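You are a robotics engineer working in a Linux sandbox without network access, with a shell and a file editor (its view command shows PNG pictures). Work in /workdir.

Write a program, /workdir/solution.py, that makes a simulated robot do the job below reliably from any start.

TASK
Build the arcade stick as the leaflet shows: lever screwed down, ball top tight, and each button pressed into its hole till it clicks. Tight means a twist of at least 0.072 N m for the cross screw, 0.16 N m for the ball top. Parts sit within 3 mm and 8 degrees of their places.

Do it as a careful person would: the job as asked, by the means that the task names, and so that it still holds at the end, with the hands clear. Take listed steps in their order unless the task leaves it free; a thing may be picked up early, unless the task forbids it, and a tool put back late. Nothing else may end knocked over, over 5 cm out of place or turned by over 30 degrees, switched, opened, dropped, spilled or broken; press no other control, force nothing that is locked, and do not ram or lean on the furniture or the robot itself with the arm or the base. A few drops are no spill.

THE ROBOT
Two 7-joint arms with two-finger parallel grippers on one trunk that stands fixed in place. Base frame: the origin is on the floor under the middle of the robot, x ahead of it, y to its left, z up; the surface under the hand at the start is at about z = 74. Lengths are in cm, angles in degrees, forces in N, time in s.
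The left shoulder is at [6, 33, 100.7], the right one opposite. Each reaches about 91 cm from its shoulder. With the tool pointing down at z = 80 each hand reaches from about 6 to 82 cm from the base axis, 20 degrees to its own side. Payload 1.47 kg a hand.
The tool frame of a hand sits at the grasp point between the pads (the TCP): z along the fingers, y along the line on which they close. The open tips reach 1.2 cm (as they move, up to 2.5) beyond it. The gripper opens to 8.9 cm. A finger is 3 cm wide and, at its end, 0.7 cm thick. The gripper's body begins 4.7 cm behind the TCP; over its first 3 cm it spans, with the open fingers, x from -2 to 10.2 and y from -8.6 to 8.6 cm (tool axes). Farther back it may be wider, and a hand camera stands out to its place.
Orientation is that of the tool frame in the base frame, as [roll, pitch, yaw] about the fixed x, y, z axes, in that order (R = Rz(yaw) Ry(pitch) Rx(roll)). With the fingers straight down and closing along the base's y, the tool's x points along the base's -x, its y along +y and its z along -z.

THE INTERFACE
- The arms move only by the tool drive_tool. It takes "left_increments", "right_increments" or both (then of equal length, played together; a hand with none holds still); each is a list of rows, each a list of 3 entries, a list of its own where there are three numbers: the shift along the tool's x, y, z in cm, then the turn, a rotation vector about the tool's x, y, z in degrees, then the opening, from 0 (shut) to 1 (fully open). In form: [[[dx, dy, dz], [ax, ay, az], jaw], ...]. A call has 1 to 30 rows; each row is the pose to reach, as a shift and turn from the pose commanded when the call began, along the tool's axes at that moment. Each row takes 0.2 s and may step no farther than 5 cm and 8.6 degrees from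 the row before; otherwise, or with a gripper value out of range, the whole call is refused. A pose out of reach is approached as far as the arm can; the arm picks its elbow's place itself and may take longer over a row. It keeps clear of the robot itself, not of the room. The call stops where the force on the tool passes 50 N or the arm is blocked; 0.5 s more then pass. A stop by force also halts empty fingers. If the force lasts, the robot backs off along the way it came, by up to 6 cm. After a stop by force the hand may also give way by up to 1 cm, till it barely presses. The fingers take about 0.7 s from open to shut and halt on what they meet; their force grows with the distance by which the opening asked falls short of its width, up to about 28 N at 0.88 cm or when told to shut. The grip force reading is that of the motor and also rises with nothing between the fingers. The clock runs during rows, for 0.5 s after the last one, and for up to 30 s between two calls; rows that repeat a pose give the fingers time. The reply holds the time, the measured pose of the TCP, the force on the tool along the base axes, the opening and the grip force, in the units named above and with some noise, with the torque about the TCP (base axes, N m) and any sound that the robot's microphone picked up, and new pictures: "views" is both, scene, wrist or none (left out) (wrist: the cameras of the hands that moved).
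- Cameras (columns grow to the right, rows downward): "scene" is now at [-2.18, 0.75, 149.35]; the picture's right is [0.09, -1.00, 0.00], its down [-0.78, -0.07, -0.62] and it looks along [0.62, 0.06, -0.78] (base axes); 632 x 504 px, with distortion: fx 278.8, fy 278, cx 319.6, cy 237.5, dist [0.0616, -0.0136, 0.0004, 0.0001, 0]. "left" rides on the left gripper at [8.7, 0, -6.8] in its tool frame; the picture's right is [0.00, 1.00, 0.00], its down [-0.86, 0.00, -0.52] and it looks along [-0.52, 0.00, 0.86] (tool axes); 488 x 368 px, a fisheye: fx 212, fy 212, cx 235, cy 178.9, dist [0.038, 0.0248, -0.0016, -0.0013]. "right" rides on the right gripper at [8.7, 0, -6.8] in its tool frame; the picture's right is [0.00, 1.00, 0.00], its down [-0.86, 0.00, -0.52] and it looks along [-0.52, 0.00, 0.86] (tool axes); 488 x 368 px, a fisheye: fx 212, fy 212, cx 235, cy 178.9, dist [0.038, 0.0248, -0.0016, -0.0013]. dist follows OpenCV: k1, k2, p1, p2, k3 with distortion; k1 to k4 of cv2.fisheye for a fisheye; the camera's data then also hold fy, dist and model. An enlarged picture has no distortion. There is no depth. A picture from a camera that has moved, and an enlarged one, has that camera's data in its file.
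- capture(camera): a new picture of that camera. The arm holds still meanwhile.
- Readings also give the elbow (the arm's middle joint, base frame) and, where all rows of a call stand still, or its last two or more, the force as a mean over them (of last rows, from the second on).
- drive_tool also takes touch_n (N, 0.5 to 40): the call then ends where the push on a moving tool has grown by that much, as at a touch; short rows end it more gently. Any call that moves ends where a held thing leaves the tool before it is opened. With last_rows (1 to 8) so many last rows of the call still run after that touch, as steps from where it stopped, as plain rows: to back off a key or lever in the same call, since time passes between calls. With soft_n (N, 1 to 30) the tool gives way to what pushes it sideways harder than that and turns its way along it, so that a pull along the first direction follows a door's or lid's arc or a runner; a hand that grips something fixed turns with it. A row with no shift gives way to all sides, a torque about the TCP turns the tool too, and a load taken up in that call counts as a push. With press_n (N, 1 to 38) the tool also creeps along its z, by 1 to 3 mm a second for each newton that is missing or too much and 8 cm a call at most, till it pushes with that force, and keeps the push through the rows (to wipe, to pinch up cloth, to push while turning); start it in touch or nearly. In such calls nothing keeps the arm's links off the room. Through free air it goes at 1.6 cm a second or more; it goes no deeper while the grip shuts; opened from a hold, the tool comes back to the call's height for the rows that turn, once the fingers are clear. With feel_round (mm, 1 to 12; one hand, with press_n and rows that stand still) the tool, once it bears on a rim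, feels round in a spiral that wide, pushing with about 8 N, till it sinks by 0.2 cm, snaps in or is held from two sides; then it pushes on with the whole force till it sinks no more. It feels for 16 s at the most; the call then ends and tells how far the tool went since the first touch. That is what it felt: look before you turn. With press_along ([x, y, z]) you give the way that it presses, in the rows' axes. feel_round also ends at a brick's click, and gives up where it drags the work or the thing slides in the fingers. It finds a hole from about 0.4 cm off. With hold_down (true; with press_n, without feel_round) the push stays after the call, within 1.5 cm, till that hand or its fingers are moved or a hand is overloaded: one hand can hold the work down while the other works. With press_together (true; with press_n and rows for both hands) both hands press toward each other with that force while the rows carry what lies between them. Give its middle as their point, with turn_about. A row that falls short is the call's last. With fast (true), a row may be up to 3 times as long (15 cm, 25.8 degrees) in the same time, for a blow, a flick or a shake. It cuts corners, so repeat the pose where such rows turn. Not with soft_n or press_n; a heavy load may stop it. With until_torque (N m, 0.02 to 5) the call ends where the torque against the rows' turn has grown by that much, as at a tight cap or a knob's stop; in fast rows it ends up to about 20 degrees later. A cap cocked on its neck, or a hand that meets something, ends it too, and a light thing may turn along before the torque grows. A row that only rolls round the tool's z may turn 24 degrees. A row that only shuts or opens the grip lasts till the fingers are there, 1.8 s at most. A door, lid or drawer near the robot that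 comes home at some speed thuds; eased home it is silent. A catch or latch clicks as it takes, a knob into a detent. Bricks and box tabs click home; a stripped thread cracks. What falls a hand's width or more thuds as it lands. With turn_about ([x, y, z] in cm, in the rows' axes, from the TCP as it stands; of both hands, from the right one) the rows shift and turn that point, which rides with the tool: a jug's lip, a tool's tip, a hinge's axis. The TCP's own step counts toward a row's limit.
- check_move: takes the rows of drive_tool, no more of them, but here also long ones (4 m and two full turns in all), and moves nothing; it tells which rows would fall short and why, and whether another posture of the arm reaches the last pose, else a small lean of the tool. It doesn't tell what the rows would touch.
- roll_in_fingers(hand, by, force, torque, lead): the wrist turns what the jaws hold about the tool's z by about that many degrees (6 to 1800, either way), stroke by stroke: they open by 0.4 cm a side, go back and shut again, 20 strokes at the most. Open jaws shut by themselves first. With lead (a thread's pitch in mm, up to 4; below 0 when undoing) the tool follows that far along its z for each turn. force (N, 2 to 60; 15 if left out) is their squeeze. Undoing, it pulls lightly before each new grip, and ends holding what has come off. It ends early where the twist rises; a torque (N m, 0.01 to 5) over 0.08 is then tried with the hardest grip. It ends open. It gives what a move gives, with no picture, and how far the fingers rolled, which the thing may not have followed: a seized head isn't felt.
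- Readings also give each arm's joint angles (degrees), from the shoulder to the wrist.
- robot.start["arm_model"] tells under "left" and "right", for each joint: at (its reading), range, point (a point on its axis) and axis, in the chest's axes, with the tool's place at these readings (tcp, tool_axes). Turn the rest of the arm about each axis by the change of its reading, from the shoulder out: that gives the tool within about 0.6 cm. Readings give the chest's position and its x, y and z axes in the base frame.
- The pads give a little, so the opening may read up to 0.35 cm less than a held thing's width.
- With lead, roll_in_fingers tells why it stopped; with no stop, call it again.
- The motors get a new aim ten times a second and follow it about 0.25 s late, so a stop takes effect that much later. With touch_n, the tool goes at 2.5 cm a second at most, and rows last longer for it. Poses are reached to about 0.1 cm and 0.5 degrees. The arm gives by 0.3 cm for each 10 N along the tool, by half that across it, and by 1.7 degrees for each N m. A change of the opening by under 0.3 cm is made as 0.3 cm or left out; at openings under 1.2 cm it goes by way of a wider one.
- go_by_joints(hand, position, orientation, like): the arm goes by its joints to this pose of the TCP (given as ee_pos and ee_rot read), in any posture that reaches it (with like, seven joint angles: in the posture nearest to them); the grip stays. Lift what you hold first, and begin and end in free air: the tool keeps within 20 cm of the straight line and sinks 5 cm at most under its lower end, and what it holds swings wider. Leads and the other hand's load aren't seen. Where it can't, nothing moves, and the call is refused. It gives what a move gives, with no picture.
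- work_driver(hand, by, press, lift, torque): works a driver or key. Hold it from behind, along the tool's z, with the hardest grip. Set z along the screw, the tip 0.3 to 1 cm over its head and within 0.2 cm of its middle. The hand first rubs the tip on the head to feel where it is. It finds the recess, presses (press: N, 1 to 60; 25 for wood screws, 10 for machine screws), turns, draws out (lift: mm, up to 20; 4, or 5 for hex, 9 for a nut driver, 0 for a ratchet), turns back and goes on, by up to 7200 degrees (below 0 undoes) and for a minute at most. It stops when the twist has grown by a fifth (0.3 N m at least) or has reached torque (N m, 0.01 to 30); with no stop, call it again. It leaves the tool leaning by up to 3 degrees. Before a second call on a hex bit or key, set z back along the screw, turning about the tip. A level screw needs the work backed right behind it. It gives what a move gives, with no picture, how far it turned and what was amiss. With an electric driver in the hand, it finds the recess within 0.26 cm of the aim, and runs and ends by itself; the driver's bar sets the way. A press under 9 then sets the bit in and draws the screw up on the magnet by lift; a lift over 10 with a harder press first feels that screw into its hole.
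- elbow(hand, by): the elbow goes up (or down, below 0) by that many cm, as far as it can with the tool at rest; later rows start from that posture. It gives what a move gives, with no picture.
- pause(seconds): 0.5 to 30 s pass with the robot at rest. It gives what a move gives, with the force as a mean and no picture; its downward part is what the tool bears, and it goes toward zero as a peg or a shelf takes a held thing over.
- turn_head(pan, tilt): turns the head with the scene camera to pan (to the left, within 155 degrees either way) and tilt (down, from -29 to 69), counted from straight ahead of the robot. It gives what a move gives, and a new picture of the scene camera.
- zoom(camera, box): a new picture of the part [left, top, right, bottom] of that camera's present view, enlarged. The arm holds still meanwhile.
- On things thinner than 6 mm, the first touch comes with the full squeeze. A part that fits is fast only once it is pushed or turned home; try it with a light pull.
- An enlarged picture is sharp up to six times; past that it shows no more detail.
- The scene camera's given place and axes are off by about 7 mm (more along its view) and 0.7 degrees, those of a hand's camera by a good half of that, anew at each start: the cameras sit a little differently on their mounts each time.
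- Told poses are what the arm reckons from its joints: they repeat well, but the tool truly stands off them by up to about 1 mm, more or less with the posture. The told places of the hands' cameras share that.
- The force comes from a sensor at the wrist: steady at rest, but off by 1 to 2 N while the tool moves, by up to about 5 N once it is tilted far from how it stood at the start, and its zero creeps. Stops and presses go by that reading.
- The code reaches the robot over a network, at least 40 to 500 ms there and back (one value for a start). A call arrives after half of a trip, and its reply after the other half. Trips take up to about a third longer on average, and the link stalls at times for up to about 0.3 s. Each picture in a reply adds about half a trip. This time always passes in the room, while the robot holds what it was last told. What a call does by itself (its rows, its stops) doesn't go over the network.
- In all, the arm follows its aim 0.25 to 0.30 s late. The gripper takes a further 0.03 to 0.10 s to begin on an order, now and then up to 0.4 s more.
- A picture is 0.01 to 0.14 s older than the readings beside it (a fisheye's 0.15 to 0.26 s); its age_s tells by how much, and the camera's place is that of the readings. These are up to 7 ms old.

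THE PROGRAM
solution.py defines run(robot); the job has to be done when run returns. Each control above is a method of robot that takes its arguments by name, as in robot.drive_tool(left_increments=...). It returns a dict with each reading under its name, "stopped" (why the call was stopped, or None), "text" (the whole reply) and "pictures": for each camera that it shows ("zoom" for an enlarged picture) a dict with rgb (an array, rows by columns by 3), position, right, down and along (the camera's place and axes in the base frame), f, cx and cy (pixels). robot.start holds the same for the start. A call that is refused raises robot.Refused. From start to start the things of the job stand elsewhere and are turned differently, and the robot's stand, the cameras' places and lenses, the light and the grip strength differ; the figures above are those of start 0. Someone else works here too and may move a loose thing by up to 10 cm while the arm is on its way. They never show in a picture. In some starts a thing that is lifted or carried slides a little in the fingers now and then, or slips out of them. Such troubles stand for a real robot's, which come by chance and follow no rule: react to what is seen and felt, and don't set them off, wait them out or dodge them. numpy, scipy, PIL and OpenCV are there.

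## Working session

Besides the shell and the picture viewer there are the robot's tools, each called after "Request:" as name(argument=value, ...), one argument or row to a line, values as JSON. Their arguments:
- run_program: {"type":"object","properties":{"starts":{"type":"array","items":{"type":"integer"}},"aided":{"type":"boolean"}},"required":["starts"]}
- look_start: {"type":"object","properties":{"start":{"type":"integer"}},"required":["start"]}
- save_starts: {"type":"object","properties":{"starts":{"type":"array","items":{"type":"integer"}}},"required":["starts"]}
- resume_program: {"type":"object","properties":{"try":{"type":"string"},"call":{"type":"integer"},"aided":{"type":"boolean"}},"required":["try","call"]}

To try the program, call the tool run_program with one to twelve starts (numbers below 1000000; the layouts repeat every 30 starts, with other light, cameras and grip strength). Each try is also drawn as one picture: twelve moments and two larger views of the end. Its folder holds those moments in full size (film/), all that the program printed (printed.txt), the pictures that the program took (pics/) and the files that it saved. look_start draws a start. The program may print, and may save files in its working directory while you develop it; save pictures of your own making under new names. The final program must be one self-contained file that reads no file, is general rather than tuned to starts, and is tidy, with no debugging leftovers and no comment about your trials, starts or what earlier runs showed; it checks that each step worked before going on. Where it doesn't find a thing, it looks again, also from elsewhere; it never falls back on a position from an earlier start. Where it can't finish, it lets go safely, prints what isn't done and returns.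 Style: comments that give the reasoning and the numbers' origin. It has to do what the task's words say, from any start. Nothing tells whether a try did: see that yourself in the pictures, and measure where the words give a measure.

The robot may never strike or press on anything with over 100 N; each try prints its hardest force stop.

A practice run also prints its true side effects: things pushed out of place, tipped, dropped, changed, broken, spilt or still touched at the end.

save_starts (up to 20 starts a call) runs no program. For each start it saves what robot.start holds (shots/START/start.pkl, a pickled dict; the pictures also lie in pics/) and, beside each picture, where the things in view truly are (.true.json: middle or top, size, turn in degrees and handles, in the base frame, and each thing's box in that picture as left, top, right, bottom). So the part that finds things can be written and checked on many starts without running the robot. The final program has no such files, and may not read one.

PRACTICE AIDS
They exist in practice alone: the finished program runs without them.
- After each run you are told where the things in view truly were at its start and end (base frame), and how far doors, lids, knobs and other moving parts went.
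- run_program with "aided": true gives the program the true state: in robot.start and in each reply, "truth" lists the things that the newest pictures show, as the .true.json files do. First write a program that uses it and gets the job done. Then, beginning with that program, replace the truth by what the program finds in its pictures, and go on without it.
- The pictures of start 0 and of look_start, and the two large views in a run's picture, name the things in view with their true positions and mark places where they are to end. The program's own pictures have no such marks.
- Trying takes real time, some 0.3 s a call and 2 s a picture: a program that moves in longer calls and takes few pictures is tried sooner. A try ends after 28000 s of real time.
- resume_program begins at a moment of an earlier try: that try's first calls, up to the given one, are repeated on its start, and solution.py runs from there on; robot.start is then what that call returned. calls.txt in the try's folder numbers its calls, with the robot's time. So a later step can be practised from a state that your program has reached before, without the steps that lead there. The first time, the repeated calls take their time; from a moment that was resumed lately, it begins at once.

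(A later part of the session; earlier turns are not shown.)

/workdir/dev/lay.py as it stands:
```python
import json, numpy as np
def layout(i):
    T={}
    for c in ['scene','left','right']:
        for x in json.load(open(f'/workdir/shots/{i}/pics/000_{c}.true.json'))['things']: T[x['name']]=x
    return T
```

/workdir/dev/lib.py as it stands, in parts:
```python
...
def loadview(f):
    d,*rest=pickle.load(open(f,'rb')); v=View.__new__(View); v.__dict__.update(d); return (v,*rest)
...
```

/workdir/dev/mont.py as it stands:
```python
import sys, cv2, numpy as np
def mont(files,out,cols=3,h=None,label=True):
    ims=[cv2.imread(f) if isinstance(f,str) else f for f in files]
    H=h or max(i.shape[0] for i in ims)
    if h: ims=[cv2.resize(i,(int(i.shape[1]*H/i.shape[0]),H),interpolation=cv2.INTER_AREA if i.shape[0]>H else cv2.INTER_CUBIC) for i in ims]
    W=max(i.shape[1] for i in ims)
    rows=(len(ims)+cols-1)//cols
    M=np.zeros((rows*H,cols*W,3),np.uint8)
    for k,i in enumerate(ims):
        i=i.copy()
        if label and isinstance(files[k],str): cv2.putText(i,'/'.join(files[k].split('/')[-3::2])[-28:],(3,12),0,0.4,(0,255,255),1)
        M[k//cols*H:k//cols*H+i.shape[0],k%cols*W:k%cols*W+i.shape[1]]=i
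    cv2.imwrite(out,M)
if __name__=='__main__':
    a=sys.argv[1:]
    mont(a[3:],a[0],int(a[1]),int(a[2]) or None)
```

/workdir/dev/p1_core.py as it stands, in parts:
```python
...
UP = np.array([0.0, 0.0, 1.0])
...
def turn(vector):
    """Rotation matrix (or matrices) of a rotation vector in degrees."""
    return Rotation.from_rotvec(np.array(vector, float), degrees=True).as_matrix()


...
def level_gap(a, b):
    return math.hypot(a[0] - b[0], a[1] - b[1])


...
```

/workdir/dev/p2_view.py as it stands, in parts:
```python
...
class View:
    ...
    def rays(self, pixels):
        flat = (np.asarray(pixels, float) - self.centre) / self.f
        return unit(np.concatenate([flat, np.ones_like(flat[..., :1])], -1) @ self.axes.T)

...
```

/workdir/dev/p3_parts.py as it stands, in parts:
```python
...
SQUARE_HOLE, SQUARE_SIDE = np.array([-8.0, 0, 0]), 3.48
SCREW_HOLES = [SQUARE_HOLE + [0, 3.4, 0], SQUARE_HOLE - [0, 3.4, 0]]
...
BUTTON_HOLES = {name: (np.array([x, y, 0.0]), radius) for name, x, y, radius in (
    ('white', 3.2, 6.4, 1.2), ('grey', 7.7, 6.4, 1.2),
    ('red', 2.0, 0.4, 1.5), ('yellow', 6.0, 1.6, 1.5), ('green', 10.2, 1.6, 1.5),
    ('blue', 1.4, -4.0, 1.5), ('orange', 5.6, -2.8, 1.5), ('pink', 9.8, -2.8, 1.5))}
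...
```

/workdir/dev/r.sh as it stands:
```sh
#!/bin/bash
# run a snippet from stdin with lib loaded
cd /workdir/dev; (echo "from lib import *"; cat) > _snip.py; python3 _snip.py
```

View /tmp/a.png

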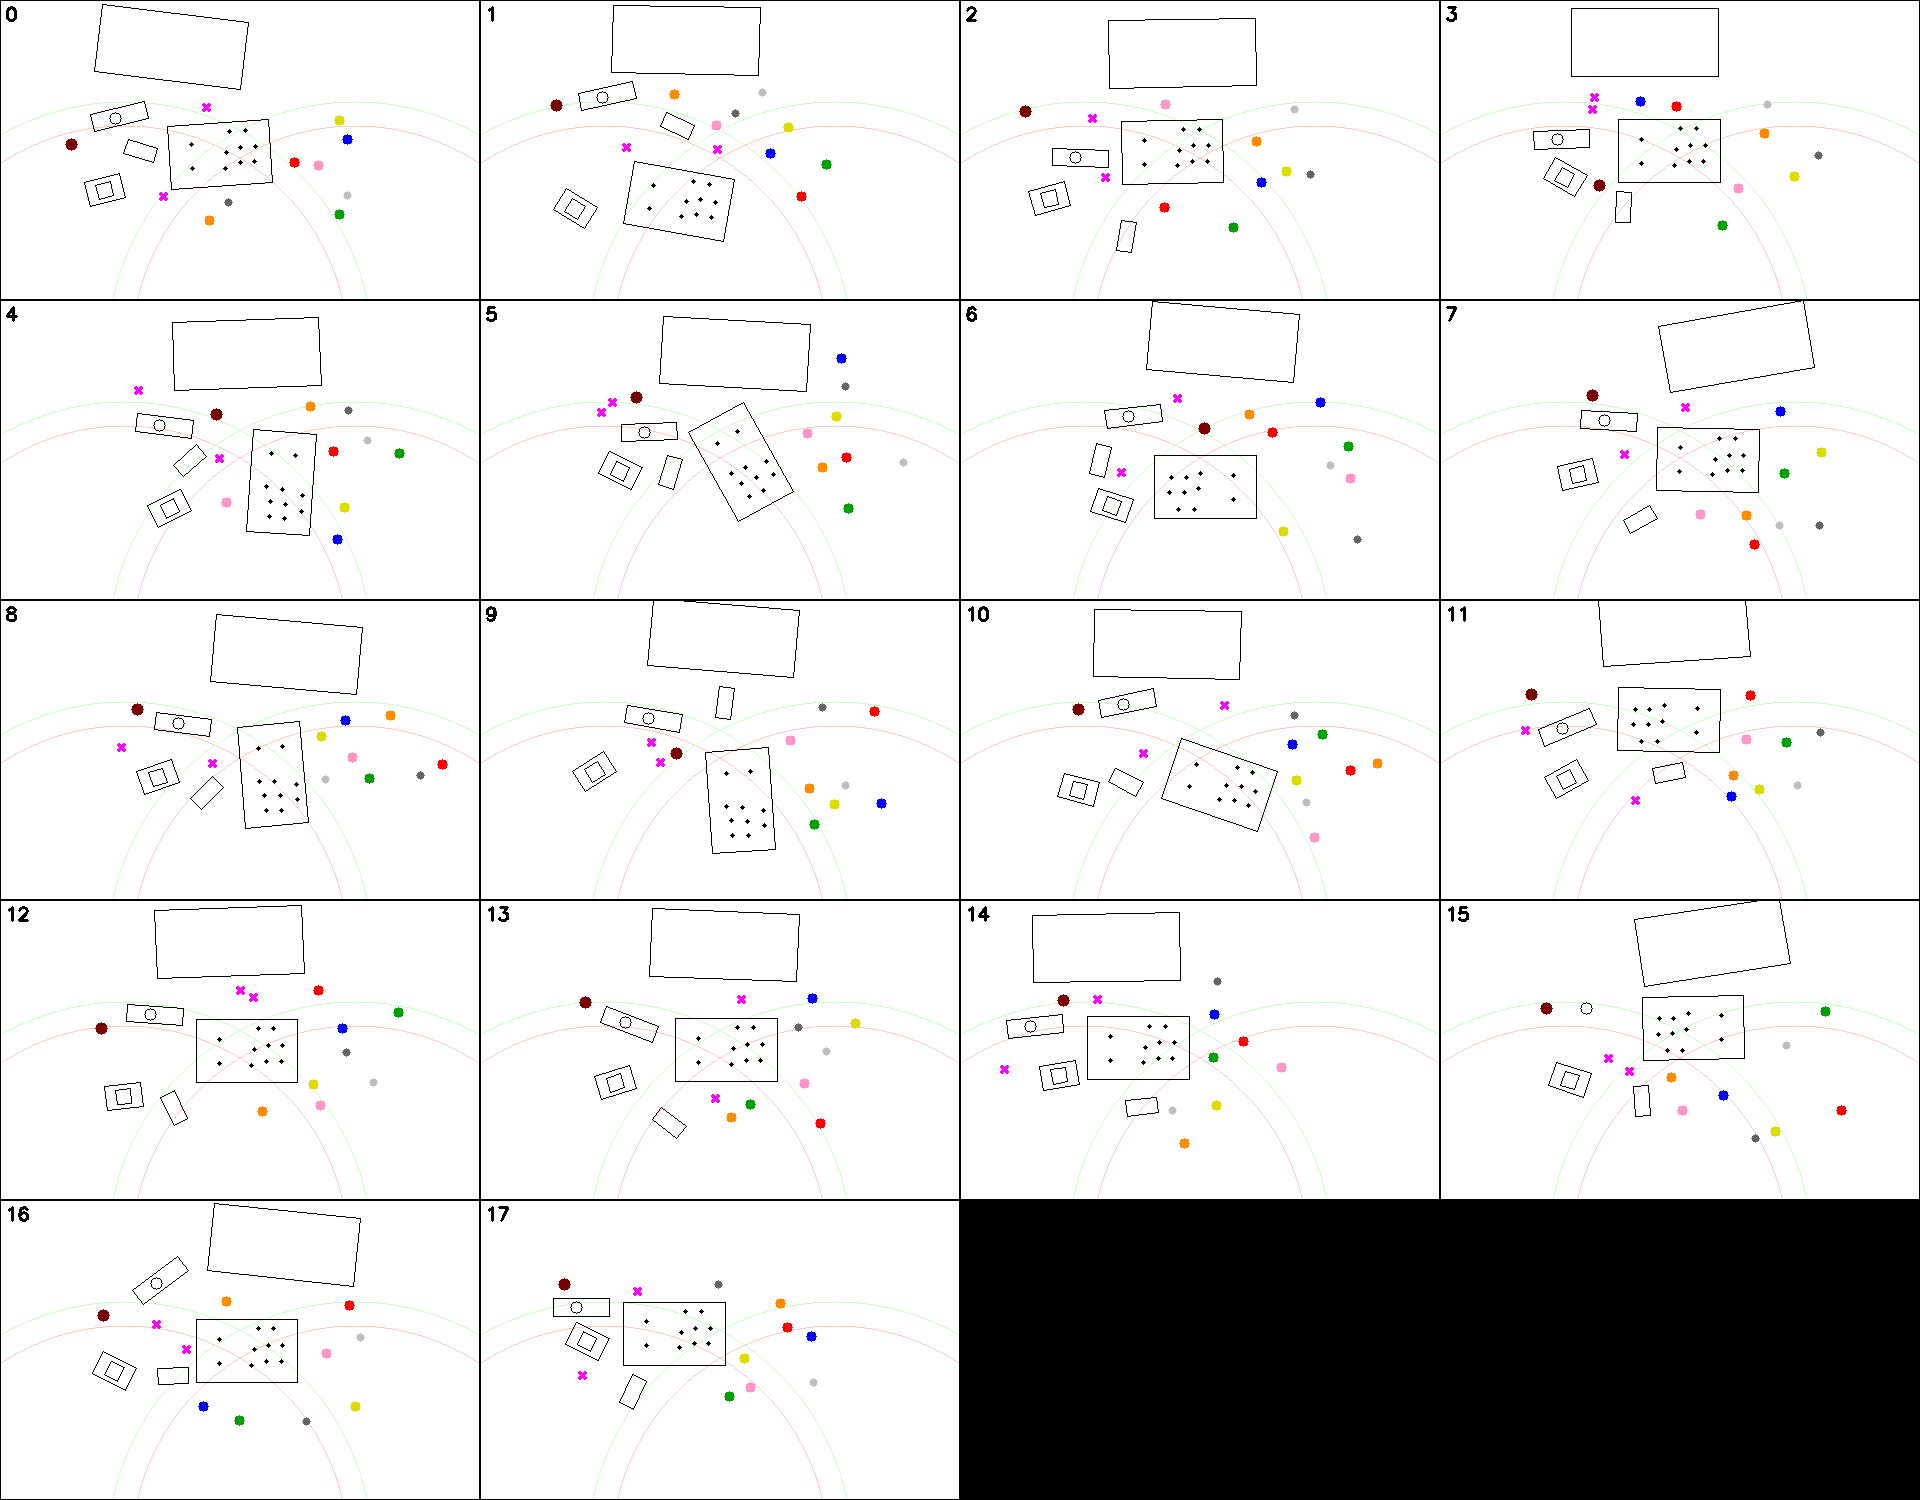

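```bash
cd /workdir/runs; ls 014_start1 017_start1 018_start1 | head -70; for r in 013 014 015 016 017 018 019 020; do echo == $r; grep -c . ${r}_start1/calls.txt; done; tail -25 014_start1/calls.txt | cut -c1-260
```

```text
014_start1:
calls.txt
film
film.png
m01_wall.png
m02_piv.png
m03_piv.png
m04_piv.png
m05_free.png
pics
printed.txt
solution.py
state.pkl

017_start1:
calls.txt
film
film.png
m01_side.png
m02_side.png
m03_top.png
m04_tip.png
m05_held.png
m06_over.png
pics
printed.txt
solution.py
state.pkl
v01_side.pkl
v02_side.pkl
v03_top.pkl
v04_tip.pkl
v05_held.pkl
v06_over.pkl

018_start1:
calls.txt
film
film.png
m01_over.png
pics
printed.txt
solution.py
v01_over.pkl
== 013
83
== 014
86
== 015
87
== 016
106
== 017
129
== 018
134
== 019
154
== 020
156
62 95.0 s zoom
63 96.2 s pause
64 101.2 s drive_tool
65 102.3 s drive_tool
66 103.5 s pause
67 103.6 s zoom
68 104.7 s drive_tool
69 105.8 s drive_tool
70 106.7 s drive_tool
71 107.5 s drive_tool
72 108.7 s pause
73 108.8 s zoom
74 110.2 s drive_tool
75 111.3 s pause
76 111.5 s zoom
77 112.8 s drive_tool
78 114.0 s pause
79 114.1 s zoom
80 115.5 s drive_tool
81 116.6 s pause
82 116.8 s zoom
83 117.7 s drive_tool
84 118.8 s drive_tool
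85 119.9 s pause
86 120.1 s zoom
```

```bash
cd /workdir/runs; for r in 013 014 015 017 018; do echo == $r; cut -c1-330 ${r}_start1/printed.txt | tail -22; done; python3 -c "
import sys; sys.path.insert(0,'/workdir/dev')
from lay import layout
T=layout(10)
for n,x in T.items():
    if 'button' not in n or 'white' in n: print({k:v for k,v in x.items() if k!='box'})
"
```

```text
== 013
True
[63.25 26.66 74.45] -175.78218166740768 0.7857142857142857
table [61.99 26.59 76.53] w 2.24 F [ 0.2 -0.2  0.2] T [ 0.04  0.04 -0.01] stopped in row 6 (left hand): the force on the tool changed by as much as was asked; the commanded pose now lies on the row's line, as far along as the tool got
tip z 73.99
grip [61.99 26.58 76.53] w 0.88 F [ 0.2 -0.3 -0.1] T [ 0.04  0.05 -0.01] 
[-1.27 -0.02  2.08] [ 0.99  0.   -0.17]
  truth screws [63.7, 26.7, 77.3] yaw 61.0 tilt 79
wall [50.78 26.16 79.2 ] 79.63659542205285
False
before [43.6  36.84 93.76] w 0.88 F [ 0.2 -0.4  1.3] T [ 0.13  0.03 -0.01] stops so far: 1, the hardest at 74 N | stopped in row 14 (left hand): the force on the tool passed its limit at 74 N (the readings are from after the stop); the commanded pose is now the measured one
  truth screws [63.7, 26.7, 77.3] yaw 61.0 tilt 79
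d1.0 7.06 [45.85 36.12 93.94] w 0.88 F [-0.9 -3.4  6.2] T [0.48 0.13 0.11] stops so far: 2, the hardest at 74 N | stopped in row 12 (left hand): the force on the tool passed its limit at 58 N (the readings are from after the stop); the commanded pose is now the measured one
d0.7 6.69 [47.49 35.45 93.91] w 0.88 F [-0.2 -0.7  4.5] T [0.34 0.12 0.04] stops so far: 3, the hardest at 74 N | stopped in row 12 (left hand): the force on the tool passed its limit at 56 N (the readings are from after the stop); the commanded pose is now the measured one
d0.45 6.33 [48.98 34.82 93.78] w 0.88 F [ 0.2 -1.   4.8] T [0.36 0.16 0.01] stops so far: 4, the hardest at 74 N | stopped in row 12 (left hand): the force on the tool passed its limit at 55 N (the readings are from after the stop); the commanded pose is now the measured one
d0.25 5.96 [50.28 34.24 93.33] w 0.88 F [ 0.2 -0.8  0.4] T [ 0.13  0.04 -0.03] stops so far: 5, the hardest at 74 N | stopped in row 12 (left hand): the force on the tool passed its limit at 56 N (the readings are from after the stop); the commanded pose is now the measured one
  truth screws [49.7, 31.8, 92.3] yaw 30.0 tilt 105
lean-35 0.22 [51.18 28.44 81.04] w 0.88 F [-0.1 -0.6  0.7] T [ 0.14  0.01 -0.02] stops so far: 5, the hardest at 74 N
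lean-20 0.36 [51.14 28.26 81.42] w 0.88 F [ 0.  -0.5  0.2] T [ 0.1   0.03 -0.01] stops so far: 5, the hardest at 74 N
lean0 0.25 [51.03 27.51 81.96] w 0.88 F [-0.1  0.  -0.3] T [ 0.02  0.02 -0.01] stops so far: 5, the hardest at 74 N
  truth screws [50.7, 25.8, 79.7] yaw -43.0 tilt 79
  truth screws [51.0, 27.3, 82.7] yaw -43.0 tilt 79
[51.08 27.82 82.39] [-1.13 -0.02  2.05]
== 014
wall [38.69 10.07 79.2 ] 169.63659542205284
before [34.89 10.81 80.34] w 0.88 F [ 0.5  0.5 -0.4] T [-0.05  0.05 -0.07] 
  truth screws [62.9, 0.7, 74.3] yaw 170.0 tilt 80
  truth screws [37.6, 10.3, 80.2] yaw 145.0 tilt 130
d1.0 1.00 [35.46 10.74 80.36] w 0.88 F [ 0.5  0.4 -0.3] T [-0.04  0.05 -0.07] 
d0.7 0.73 [35.71 10.6  80.37] w 0.88 F [ 0.5  0.6 -0.3] T [-0.06  0.04 -0.08] 
d0.45 0.39 [36.05 10.57 80.36] w 0.88 F [ 0.5  0.5 -0.4] T [-0.05  0.03 -0.07] 
d0.25 0.32 [36.13 10.6  80.35] w 0.88 F [ 0.5  0.6 -0.5] T [-0.06  0.03 -0.08] 
  truth screws [62.9, 0.7, 74.3] yaw 170.0 tilt 80
  truth screws [38.8, 10.1, 80.2] yaw 145.0 tilt 130
lean-35 0.24 [36.39 10.5  80.92] w 0.88 F [ 0.4  0.5 -0.4] T [-0.05  0.05 -0.04] 
  truth screws [62.9, 0.7, 74.3] yaw 170.0 tilt 80
  truth screws [39.0, 10.0, 80.1] yaw 135.0 tilt 115
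lean-20 0.26 [36.71 10.46 81.39] w 0.88 F [ 0.1  0.2 -0.2] T [-0.02  0.05 -0.02] 
  truth screws [62.9, 0.7, 74.3] yaw 170.0 tilt 80
  truth screws [39.1, 10.0, 79.9] yaw 109.0 tilt 100
lean0 0.23 [37.36 10.3  81.96] w 0.88 F [ 0.2 -0.3 -0.1] T [ 0.05  0.05 -0.01] 
  truth screws [62.9, 0.7, 74.3] yaw 170.0 tilt 80
  truth screws [39.0, 10.1, 79.8] yaw 46.0 tilt 80
  truth screws [62.9, 0.7, 74.3] yaw 170.0 tilt 80
  truth screws [37.5, 10.3, 82.8] yaw 46.0 tilt 80
[36.99 10.37 82.3 ] [-1.12 -0.02  2.05]
== 015
[(np.float64(1.9), array([53.73, 25.62, 79.2 ])), (np.float64(1.8), array([56.68, 25.08, 79.2 ])), (np.float64(1.8), array([50.78, 26.16, 79.2 ])), (np.float64(1.8), array([57.65, 13.72, 79.2 ])), (np.float64(1.8), array([57.11, 10.77, 79.2 ]))]
wall [53.73 25.62 79.2 ] 79.63659542205284
before [53.94 26.36 82.17] w 0.88 F [0.5 0.3 0.1] T [-0.02  0.07  0.04] 
  truth [([62.9, 0.7, 74.3], 80), ([54.0, 27.0, 79.5], 30)]
d1.0 0.93 [53.77 25.7  82.09] w 0.88 F [ 0.5  0.3 -0.1] T [-0.02  0.07  0.04] 
d0.7 0.79 [53.75 25.55 82.04] w 0.88 F [ 0.6  0.3 -0.2] T [-0.01  0.08  0.05] 
d0.45 0.65 [53.67 25.4  82.06] w 0.88 F [1.7 3.  0. ] T [0.08 0.05 0.06] 
d0.25 0.46 [53.67 25.23 82.12] w 0.88 F [1.1 5.7 1.5] T [0.18 0.07 0.06] 
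  truth [([62.9, 0.7, 74.3], 80), ([53.7, 25.9, 79.4], 19)]
lean35 -0.05 [53.76 25.31 82.22] w 0.88 F [0.6 4.1 0.3] T [0.14 0.07 0.04] 
  truth [([62.9, 0.7, 74.3], 80), ([53.8, 25.7, 79.2], 1)]
lean20 0.11 [53.8  26.08 82.19] w 0.88 F [ 0.4  0.  -0.1] T [0.02 0.07 0.01] 
  truth [([62.9, 0.7, 74.3], 80), ([53.7, 25.8, 79.2], 5)]
lean0 0.31 [53.99 27.05 81.95] w 0.88 F [0.2 3.4 0. ] T [ 0.2   0.07 -0.01] 
  truth [([62.9, 0.7, 74.3], 80), ([53.8, 25.9, 79.3], 15)]
  truth [([62.9, 0.7, 74.3], 80), ([54.0, 27.2, 82.2], 15)]
[54.02 27.28 82.3 ] [-1.12 -0.02  2.05]
== 017
[45.96 41.41 74.64] -121.87569097826832 0.7638888888888888
down [45.97 41.38 94.22] w 6.2 F [ 0.2 -0.3 -0.1] T [ 0.05  0.06 -0.01] 
grip [45.96 41.38 94.21] w 4.2 F [ 0.4 -0.3  0.2] T [ 0.05  0.09 -0.01] 
[-0.02 -0.02 19.57]
up [ 45.91  41.42 102.78] w 4.2 F [ 0.4 -0.3 -3.3] T [ 0.07  0.08 -0.01] 
  truth electric cross screwdriver shaft [46.0, 41.4, 88.0] yaw None tilt None
{'name': 'electric cross screwdriver shaft', 'centre': [46.0, 41.4, 88.0], 'moves': 'turns', 'axis': [-0.01, 0.0, 1.0], 'pivot': [46.0, 41.4, 83.1], 'now': 0.0, 'shut_open': [0.0, 360.0]} [45.9  41.46 83.17]
{'name': 'electric cross screwdriver shaft', 'centre': [53.0, 19.0, 86.1], 'moves': 'turns', 'axis': [-0.01, 0.0, 1.0], 'pivot': [53.1, 19.0, 81.2], 'now': 0.0, 'shut_open': [0.0, 360.0]} [52.92 19.05 81.23]
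  truth [([62.9, 0.7, 74.3], 80), ([52.9, 19.1, 79.5], 0)]
== 018
left_width: 4.2
left_finger_force: 27.9
left_joint angles: [8.5, 3.3, 8.2, 108.9, -0.5, 68.3, -14.0]
left_elbow: [12.71, 31.21, 129.7]
right_ee_pos: [28.04, -46.76, 107.96]
right_ee_rot: [-179.9, -0.1, -32.2]
right_force: [0.1, -0.2, 0.2]
right_wrist_torque: [0.03, 0.02, -0.01]
right_width: 8.88
right_finger_force: 0.1
right_joint angles: [-33.0, -42.9, 0.6, 134.4, 0.5, 88.4, -0.4]
right_elbow: [-7.49, -24.19, 125.7]
chest position: [0.02, 0.01, 100.7]
chest axes: [[1.0, 0.0, -0.0001], [0.0, 1.0, 0.0], [0.0001, 0.0, 1.0]]
head pan, tilt: [2.3, 51.7]
heard: click
turned: 0.0
stopped: the twist has grown
['stopped', 'text', 'clock', 'left_ee_pos', 'left_ee_rot', 'left_force', 'left_wrist_torque', 'left_width', 'left_finger_force', 'left_joint angles', 'left_elbow', 'right_ee_pos', 'right_ee_rot', 'right_force', 'right_wrist_torque', 'right_width', 'right_finger_force', 'right_joint angles', 'right_elbow', 'chest position', 'ches
[52.83 19.19 79.63]
{'name': 'electric cross screwdriver shaft', 'centre': [46.1, 41.4, 79.5], 'moves': 'turns', 'axis': [-0.01, 0.0, 1.0], 'pivot': [46.1, 41.4, 74.6], 'now': -0.0, 'shut_open': [0.0, 360.0]} [52.73 19.17 81.7 ]
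[{'name': 'cross screw', 'centre': [62.9, 0.7, 74.3], 'size': [0.9, 0.9, 1.8], 'yaw': 170.0, 'tilt': 80, 'foot_top_z': [73.6, 75.1]}, {'name': 'cross screw', 'centre': [52.9, 19.1, 79.0], 'size': [0.9, 0.9, 1.8], 'yaw': 67.0, 'tilt': 0, 'foot_top_z': [78.1, 79.9]}]
{'name': 'arcade stick case', 'centre': [52.9, -5.6, 76.6], 'size': [29.0, 18.0, 5.2], 'yaw': -109.0, 'tilt': 0, 'foot_top_z': [74.0, 79.2]}
{'name': 'joystick lever', 'centre': [53.6, 21.2, 77.7], 'size': [4.4, 8.8, 7.4], 'yaw': 152.0, 'tilt': 0, 'foot_top_z': [74.0, 81.4]}
{'name': 'dust washer', 'centre': [75.9, 22.0, 76.9], 'size': [3.8, 3.8, 0.2], 'yaw': -78.0, 'tilt': 0, 'foot_top_z': [76.8, 77.0]}
{'name': 'ball top', 'centre': [74.5, 34.7, 75.6], 'size': [3.5, 3.4, 3.4], 'yaw': 37.0, 'tilt': 157, 'foot_top_z': [73.2, 78.1]}
{'name': 'white push button', 'centre': [48.0, -30.5, 75.6], 'size': [2.7, 2.7, 3.1], 'yaw': 48.0, 'tilt': 0, 'foot_top_z': [74.0, 77.1]}
{'name': 'electric cross screwdriver', 'centre': [51.4, 34.7, 89.9], 'size': [4.2, 4.2, 13.4], 'yaw': -105.0, 'tilt': 0, 'foot_top_z': [83.2, 96.6]}
{'name': 'way bar (green end pushed in: it drives in; red: o', 'centre': [50.9, 34.8, 84.8], 'moves': 'slides', 'axis': [-0.97, 0.25, -0.01], 'now': 0.5, 'shut_open': [-0.5, 0.5]}
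```

```bash
cd /workdir/runs; for r in 015 017 018; do echo "== $r"; awk '/^def run/{p=1} p' ${r}_start1/solution.py | cut -c1-260; done; cd /workdir/dev; python3 mont.py /tmp/a.png 4 400 ../runs/017_start1/m03_top.png ../runs/017_start1/m04_tip.png ../runs/017_start1/m05_held.png ../runs/017_start1/m06_over.png ../runs/017_start1/m01_side.png ../runs/017_start1/m02_side.png ../runs/018_start1/m01_over.png ../runs/015_start1/m05_free.png
```

```text
== 015
def run(robot):
    st,room,L,R,cam=revive(robot,BLOB); C,CA=st['C'],st['CA']; L.opening=0
    o=np.array([-1.27,-0.02,2.08]); hd=o+.15*np.array([.99,0,-.17])
    c=[]
    for k,(a,half,other) in enumerate(((0,14.5,9),(90,9,14.5),(180,14.5,9),(270,9,14.5))):
        n=CA@heading(a)
        for s in np.arange(-other+3,other-2.9,3):
            W=C+half*n+s*np.cross(UP,n); Ts=np.array([tool_axes(bearing(n),l) for l in (50,25,0)])
            c.append((L.rate(np.array([W+n+2*UP-T@hd for T in Ts]),Ts,.9).min(),W,n))
    c.sort(key=lambda x:-x[0]); print([(round(a,1),b) for a,b,_ in c[:5]])
    _,W,n=c[0]; fa=bearing(n); print('wall',W,fa)
    T=tool_axes(fa,50); must(L.travel(W+2*n+3*UP-T@hd,T))
    L.move(W+1.6*n+.7*UP-T@hd,T); show(L,'before'); v=cam.look(L.to_base(o),1.8); tr('screws')
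    for d in (1.0,.7,.45,.25):
        L.move(W+d*n+.7*UP-T@hd,T,step=.3); show(L,f'd{d} {(L.to_base(hd)-W)@n:.2f}')
    v=cam.look(L.to_base(o),1.8); tr('screws'); mark(v,SCREW,L.to_base(hd)-.15*UP,np.eye(3),'wall')
    for lean in (35,20,0):
        T=tool_axes(fa,lean); L.move(W+.25*n+.7*UP-T@hd,T,about=hd); show(L,f'lean{lean} {(L.to_base(hd)-W)@n:.2f}')
        v=cam.look(L.to_base(o),1.8); tr('screws'); mark(v,SCREW,L.to_base(hd)-.15*UP,np.eye(3),'piv')
    L.shift(1.5*n); L.shift(3*UP); v=cam.look(L.to_base(o),1.8); tr('screws'); mark(v,SCREW,L.to_base(hd)-.15*UP,np.eye(3),'free'); print(L.to_base(hd)-.6*UP,hd)
    st['hd']=hd; pickle.dump(st,open('state.pkl','wb'))
== 017
def run(robot):
    st,room,L,R,cam=revive(robot,BLOB); C,CA=st['C'],st['CA']
    d=TRUTH['electric cross screwdriver']; P=at_height(d['centre'],DRIVER_TIP); A=turn(d['yaw']*UP)
    L.set_opening(6.2)
    for f in (20,110):
        T=tool_axes(f,-30); 
        if L.travel(P+20*UP+9*heading(f),T): v=cam.look(P+12*UP,12); mark(v,DRIVER_TOP,P,A,'side')
    f=bearing(A[:,1]); T=tool_axes(f); must(L.travel(P+(22+2+2.1)*UP,T))
    v=cam.look(P+22*UP,3); P,A,q=settle([v],DRIVER_TOP,P,A,np.diag([.3,.3,.05]),[3*UP],(.4,.3,.15,.08)); mark(v,DRIVER_TOP,P,A,'top'); print(P,bearing(A[:,0]),q)
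    T=tool_axes(bearing(A[:,1])); L.move(P+26*UP,T); L.move(P+19.6*UP,T,touch_n=6); show(L,'down'); L.set_opening(0); show(L,'grip')
    tip=L.to_tool(P); print(tip)
    L.shift(8.5*UP,step=1,touch_n=15); show(L,'up'); v=cam.look(L.to_base(tip),2); mark(v,SCREW,L.to_base(tip),np.eye(3),'tip'); tr('electric cross screwdriver shaft'); print(TRUTH['electric cross screwdriver shaft'],L.to_base(tip))
    v=cam.look(L.to_base(tip)+8*UP,9); mark(v,DRIVER_TOP,L.to_base(tip),A,'held')
    room.pop('electric cross screwdriver'); L.load=np.array([[*(tip-[0,0,z]),r] for z,r in ((.3,.4),(2,.6),(4,.8),(6,1),(10,3),(14,3))])
    H=C+CA@SCREW_HOLES[0]+[-.08,-.02,0]; must(L.travel(H+4*UP-T@tip,T)); L.move(H+2*UP-T@tip,T)
    v=cam.look(H+1.5*UP,2); mark(v,SCREW,H+.75*UP,np.eye(3),'over'); print(TRUTH['electric cross screwdriver shaft'],L.to_base(tip)); tr('screws')
    st['tip']=tip; pickle.dump(st,open('state.pkl','wb'))
== 018
def run(robot):
    st,room,L,R,cam=revive(robot,BLOB); C,CA=st['C'],st['CA']; L.opening=0; tip=st['tip']
    H=C+CA@SCREW_HOLES[0]
    r=L.read(robot.work_driver(hand='left',by=7200,press=12,lift=4)); print(r['text']); print([k for k in r]); print(L.to_base(tip))
    L.shift(2*UP); v=cam.look(H+.5*UP,2); mark(v,SCREW,H+.25*UP,np.eye(3),'over'); print(TRUTH['electric cross screwdriver shaft'],L.to_base(tip)); print(TRUTH['screws'])
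```

View /tmp/a.png

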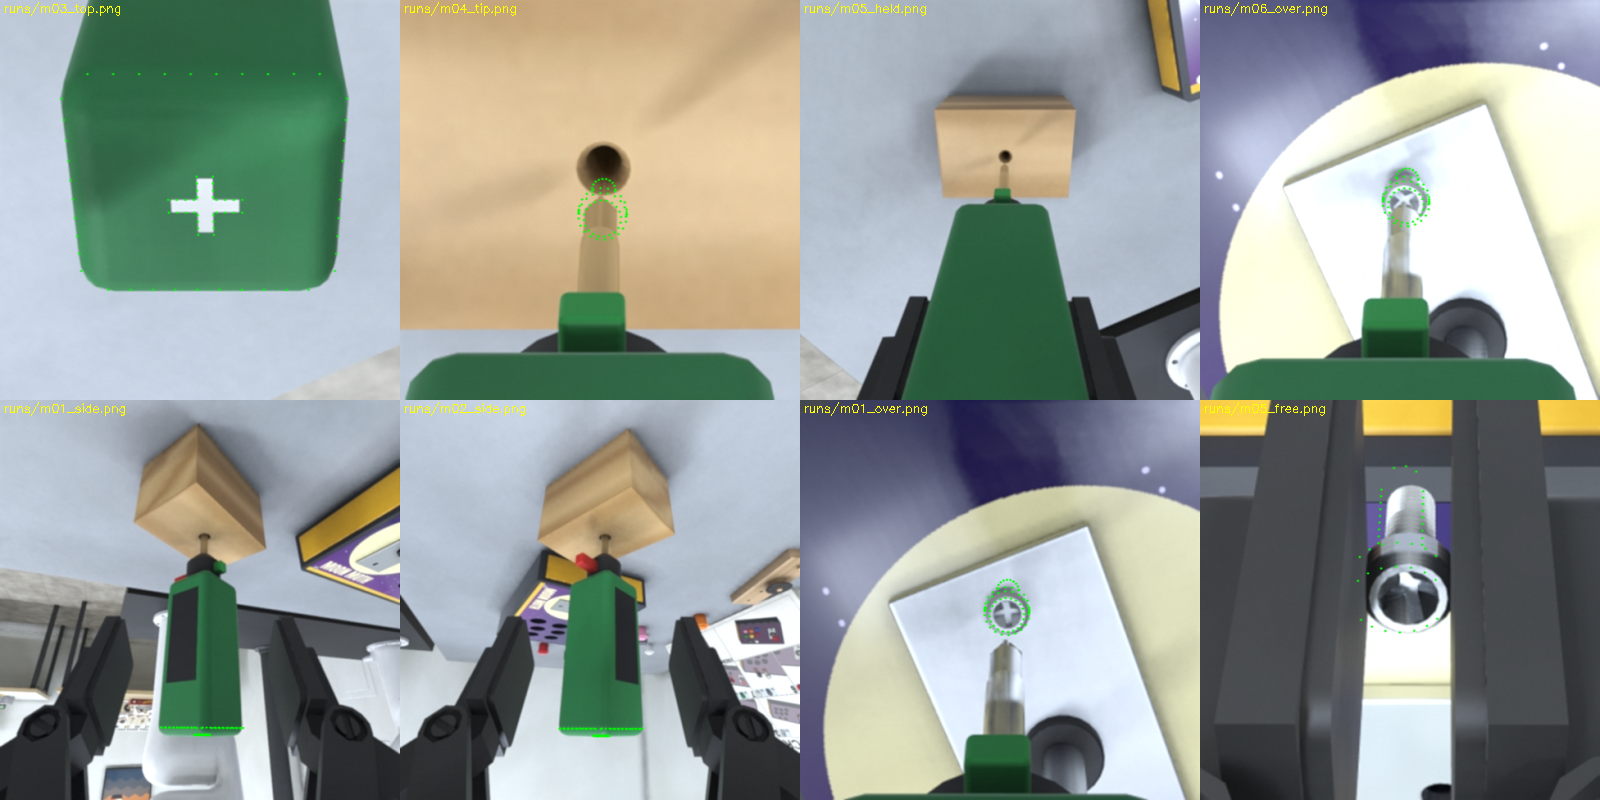

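```bash
cd /workdir/dev; ./r.sh <<'E'
from lay import layout
for s in range(30):
    T=layout(s); c=T['arcade stick case']; A=turn(c['yaw']*UP); o=np.array(c['centre'])
    d=lambda p:(round(level_gap(o+A@p,(6,33))),round(level_gap(o+A@p,(6,-33))))
    print(s,'sq',d(SQUARE_HOLE),'scr',max(d(h)[0] for h in SCREW_HOLES),'btn',max(min(d(h[0])) for h in BUTTON_HOLES.values()),end=' | ' if s%3<2 else '\n')
v,o,A,T=loadview('../runs/017_start1/v05_held.pkl')
print(v.tool[0],v.tool[1].round(3),o,T['electric cross screwdriver'],T['electric cross screwdriver shaft'])
tip=np.array([45.98,41.42,83.15]); ax=v.tool[1]@np.diag([1,-1,-1.])
# back-project the silhouette: lower edge and sides
im=bgr(v); g=v.rgb; green=(g[...,1]>g[...,0]*1.4)
for col in (205,215,275,285):
    r=np.flatnonzero(green[:,col])[0]; ray=v.rays([col,r-.5]); P=v.eye+ray*(tip[2]+8.6-v.eye[2])/ray[2]; print(col,r,(P-tip)@ax)
for row in (270,300,350,400,450):
    cs=np.flatnonzero(green[row])
    for c in (cs[0]-.5,cs[-1]+.5):
        ray=v.rays([c,row]); n=ax[:,0]; P=v.eye+ray*((tip+1.6*n-v.eye)@n)/(ray@n); print(row,c,(P-tip)@ax,end='  ')
    print()
E
```

```text
0 sq (58, 72) scr 61 btn 70 | 1 sq (46, 68) scr 49 btn 56 | 2 sq (59, 74) scr 62 btn 71
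3 sq (61, 72) scr 64 btn 71 | 4 sq (72, 59) scr 74 btn 53 | 5 sq (70, 68) scr 73 btn 58
6 sq (63, 52) scr 65 btn 60 | 7 sq (63, 63) scr 66 btn 64 | 8 sq (71, 63) scr 73 btn 55
9 sq (63, 58) scr 66 btn 51 | 10 sq (58, 61) scr 62 btn 56 | 11 sq (76, 71) scr 79 btn 75
12 sq (63, 69) scr 66 btn 69 | 13 sq (63, 69) scr 66 btn 69 | 14 sq (58, 82) scr 61 btn 68
15 sq (78, 67) scr 80 btn 74 | 16 sq (63, 69) scr 66 btn 69 | 17 sq (63, 82) scr 66 btn 73
18 sq (57, 75) scr 61 btn 70 | 19 sq (49, 52) scr 51 btn 64 | 20 sq (46, 52) scr 49 btn 62
21 sq (61, 68) scr 64 btn 68 | 22 sq (67, 73) scr 68 btn 60 | 23 sq (50, 48) scr 52 btn 62
24 sq (63, 62) scr 66 btn 63 | 25 sq (58, 66) scr 60 btn 54 | 26 sq (58, 67) scr 58 btn 48
27 sq (50, 54) scr 51 btn 67 | 28 sq (65, 63) scr 67 btn 79 | 29 sq (58, 69) scr 59 btn 75
[ 45.9   41.43 102.74] [[ 0.849 -0.528  0.   ]
 [-0.528 -0.849  0.   ]
 [-0.    -0.    -1.   ]] [45.897 41.46  83.174] {'name': 'electric cross screwdriver', 'centre': [45.9, 41.4, 98.4], 'size': [4.2, 4.2, 13.4], 'yaw': -122.0, 'tilt': 0, 'foot_top_z': [91.7, 105.2]} {'name': 'electric cross screwdriver shaft', 'centre': [46.0, 41.4, 88.0], 'moves': 'turns', 'axis': [-0.01, 0.0, 1.0], 'pivot': [46.0, 41.4, 83.1], 'now': 0.0, 'shut_open': [0.0, 360.0]}
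205 250 [0.702 1.825 8.6  ]
215 250 [0.702 1.389 8.6  ]
275 250 [ 0.7   -1.227  8.6  ]
285 250 [ 0.7   -1.663  8.6  ]
270 187.5 [ 1.6    2.009 12.402]  270 303.5 [ 1.6   -2.082 12.404]  
300 178.5 [ 1.6    2.01  14.498]  300 310.5 [ 1.6   -2.114 14.499]  
350 164.5 [ 1.6    1.986 17.098]  350 321.5 [ 1.6   -2.135 17.097]  
400 147.5 [ 1.6    2.036 18.982]  400 334.5 [ 1.6   -2.196 18.98 ]  
450 132.5 [ 1.6    2.034 20.41 ]  450 345.5 [ 1.6   -2.203 20.406]  
```

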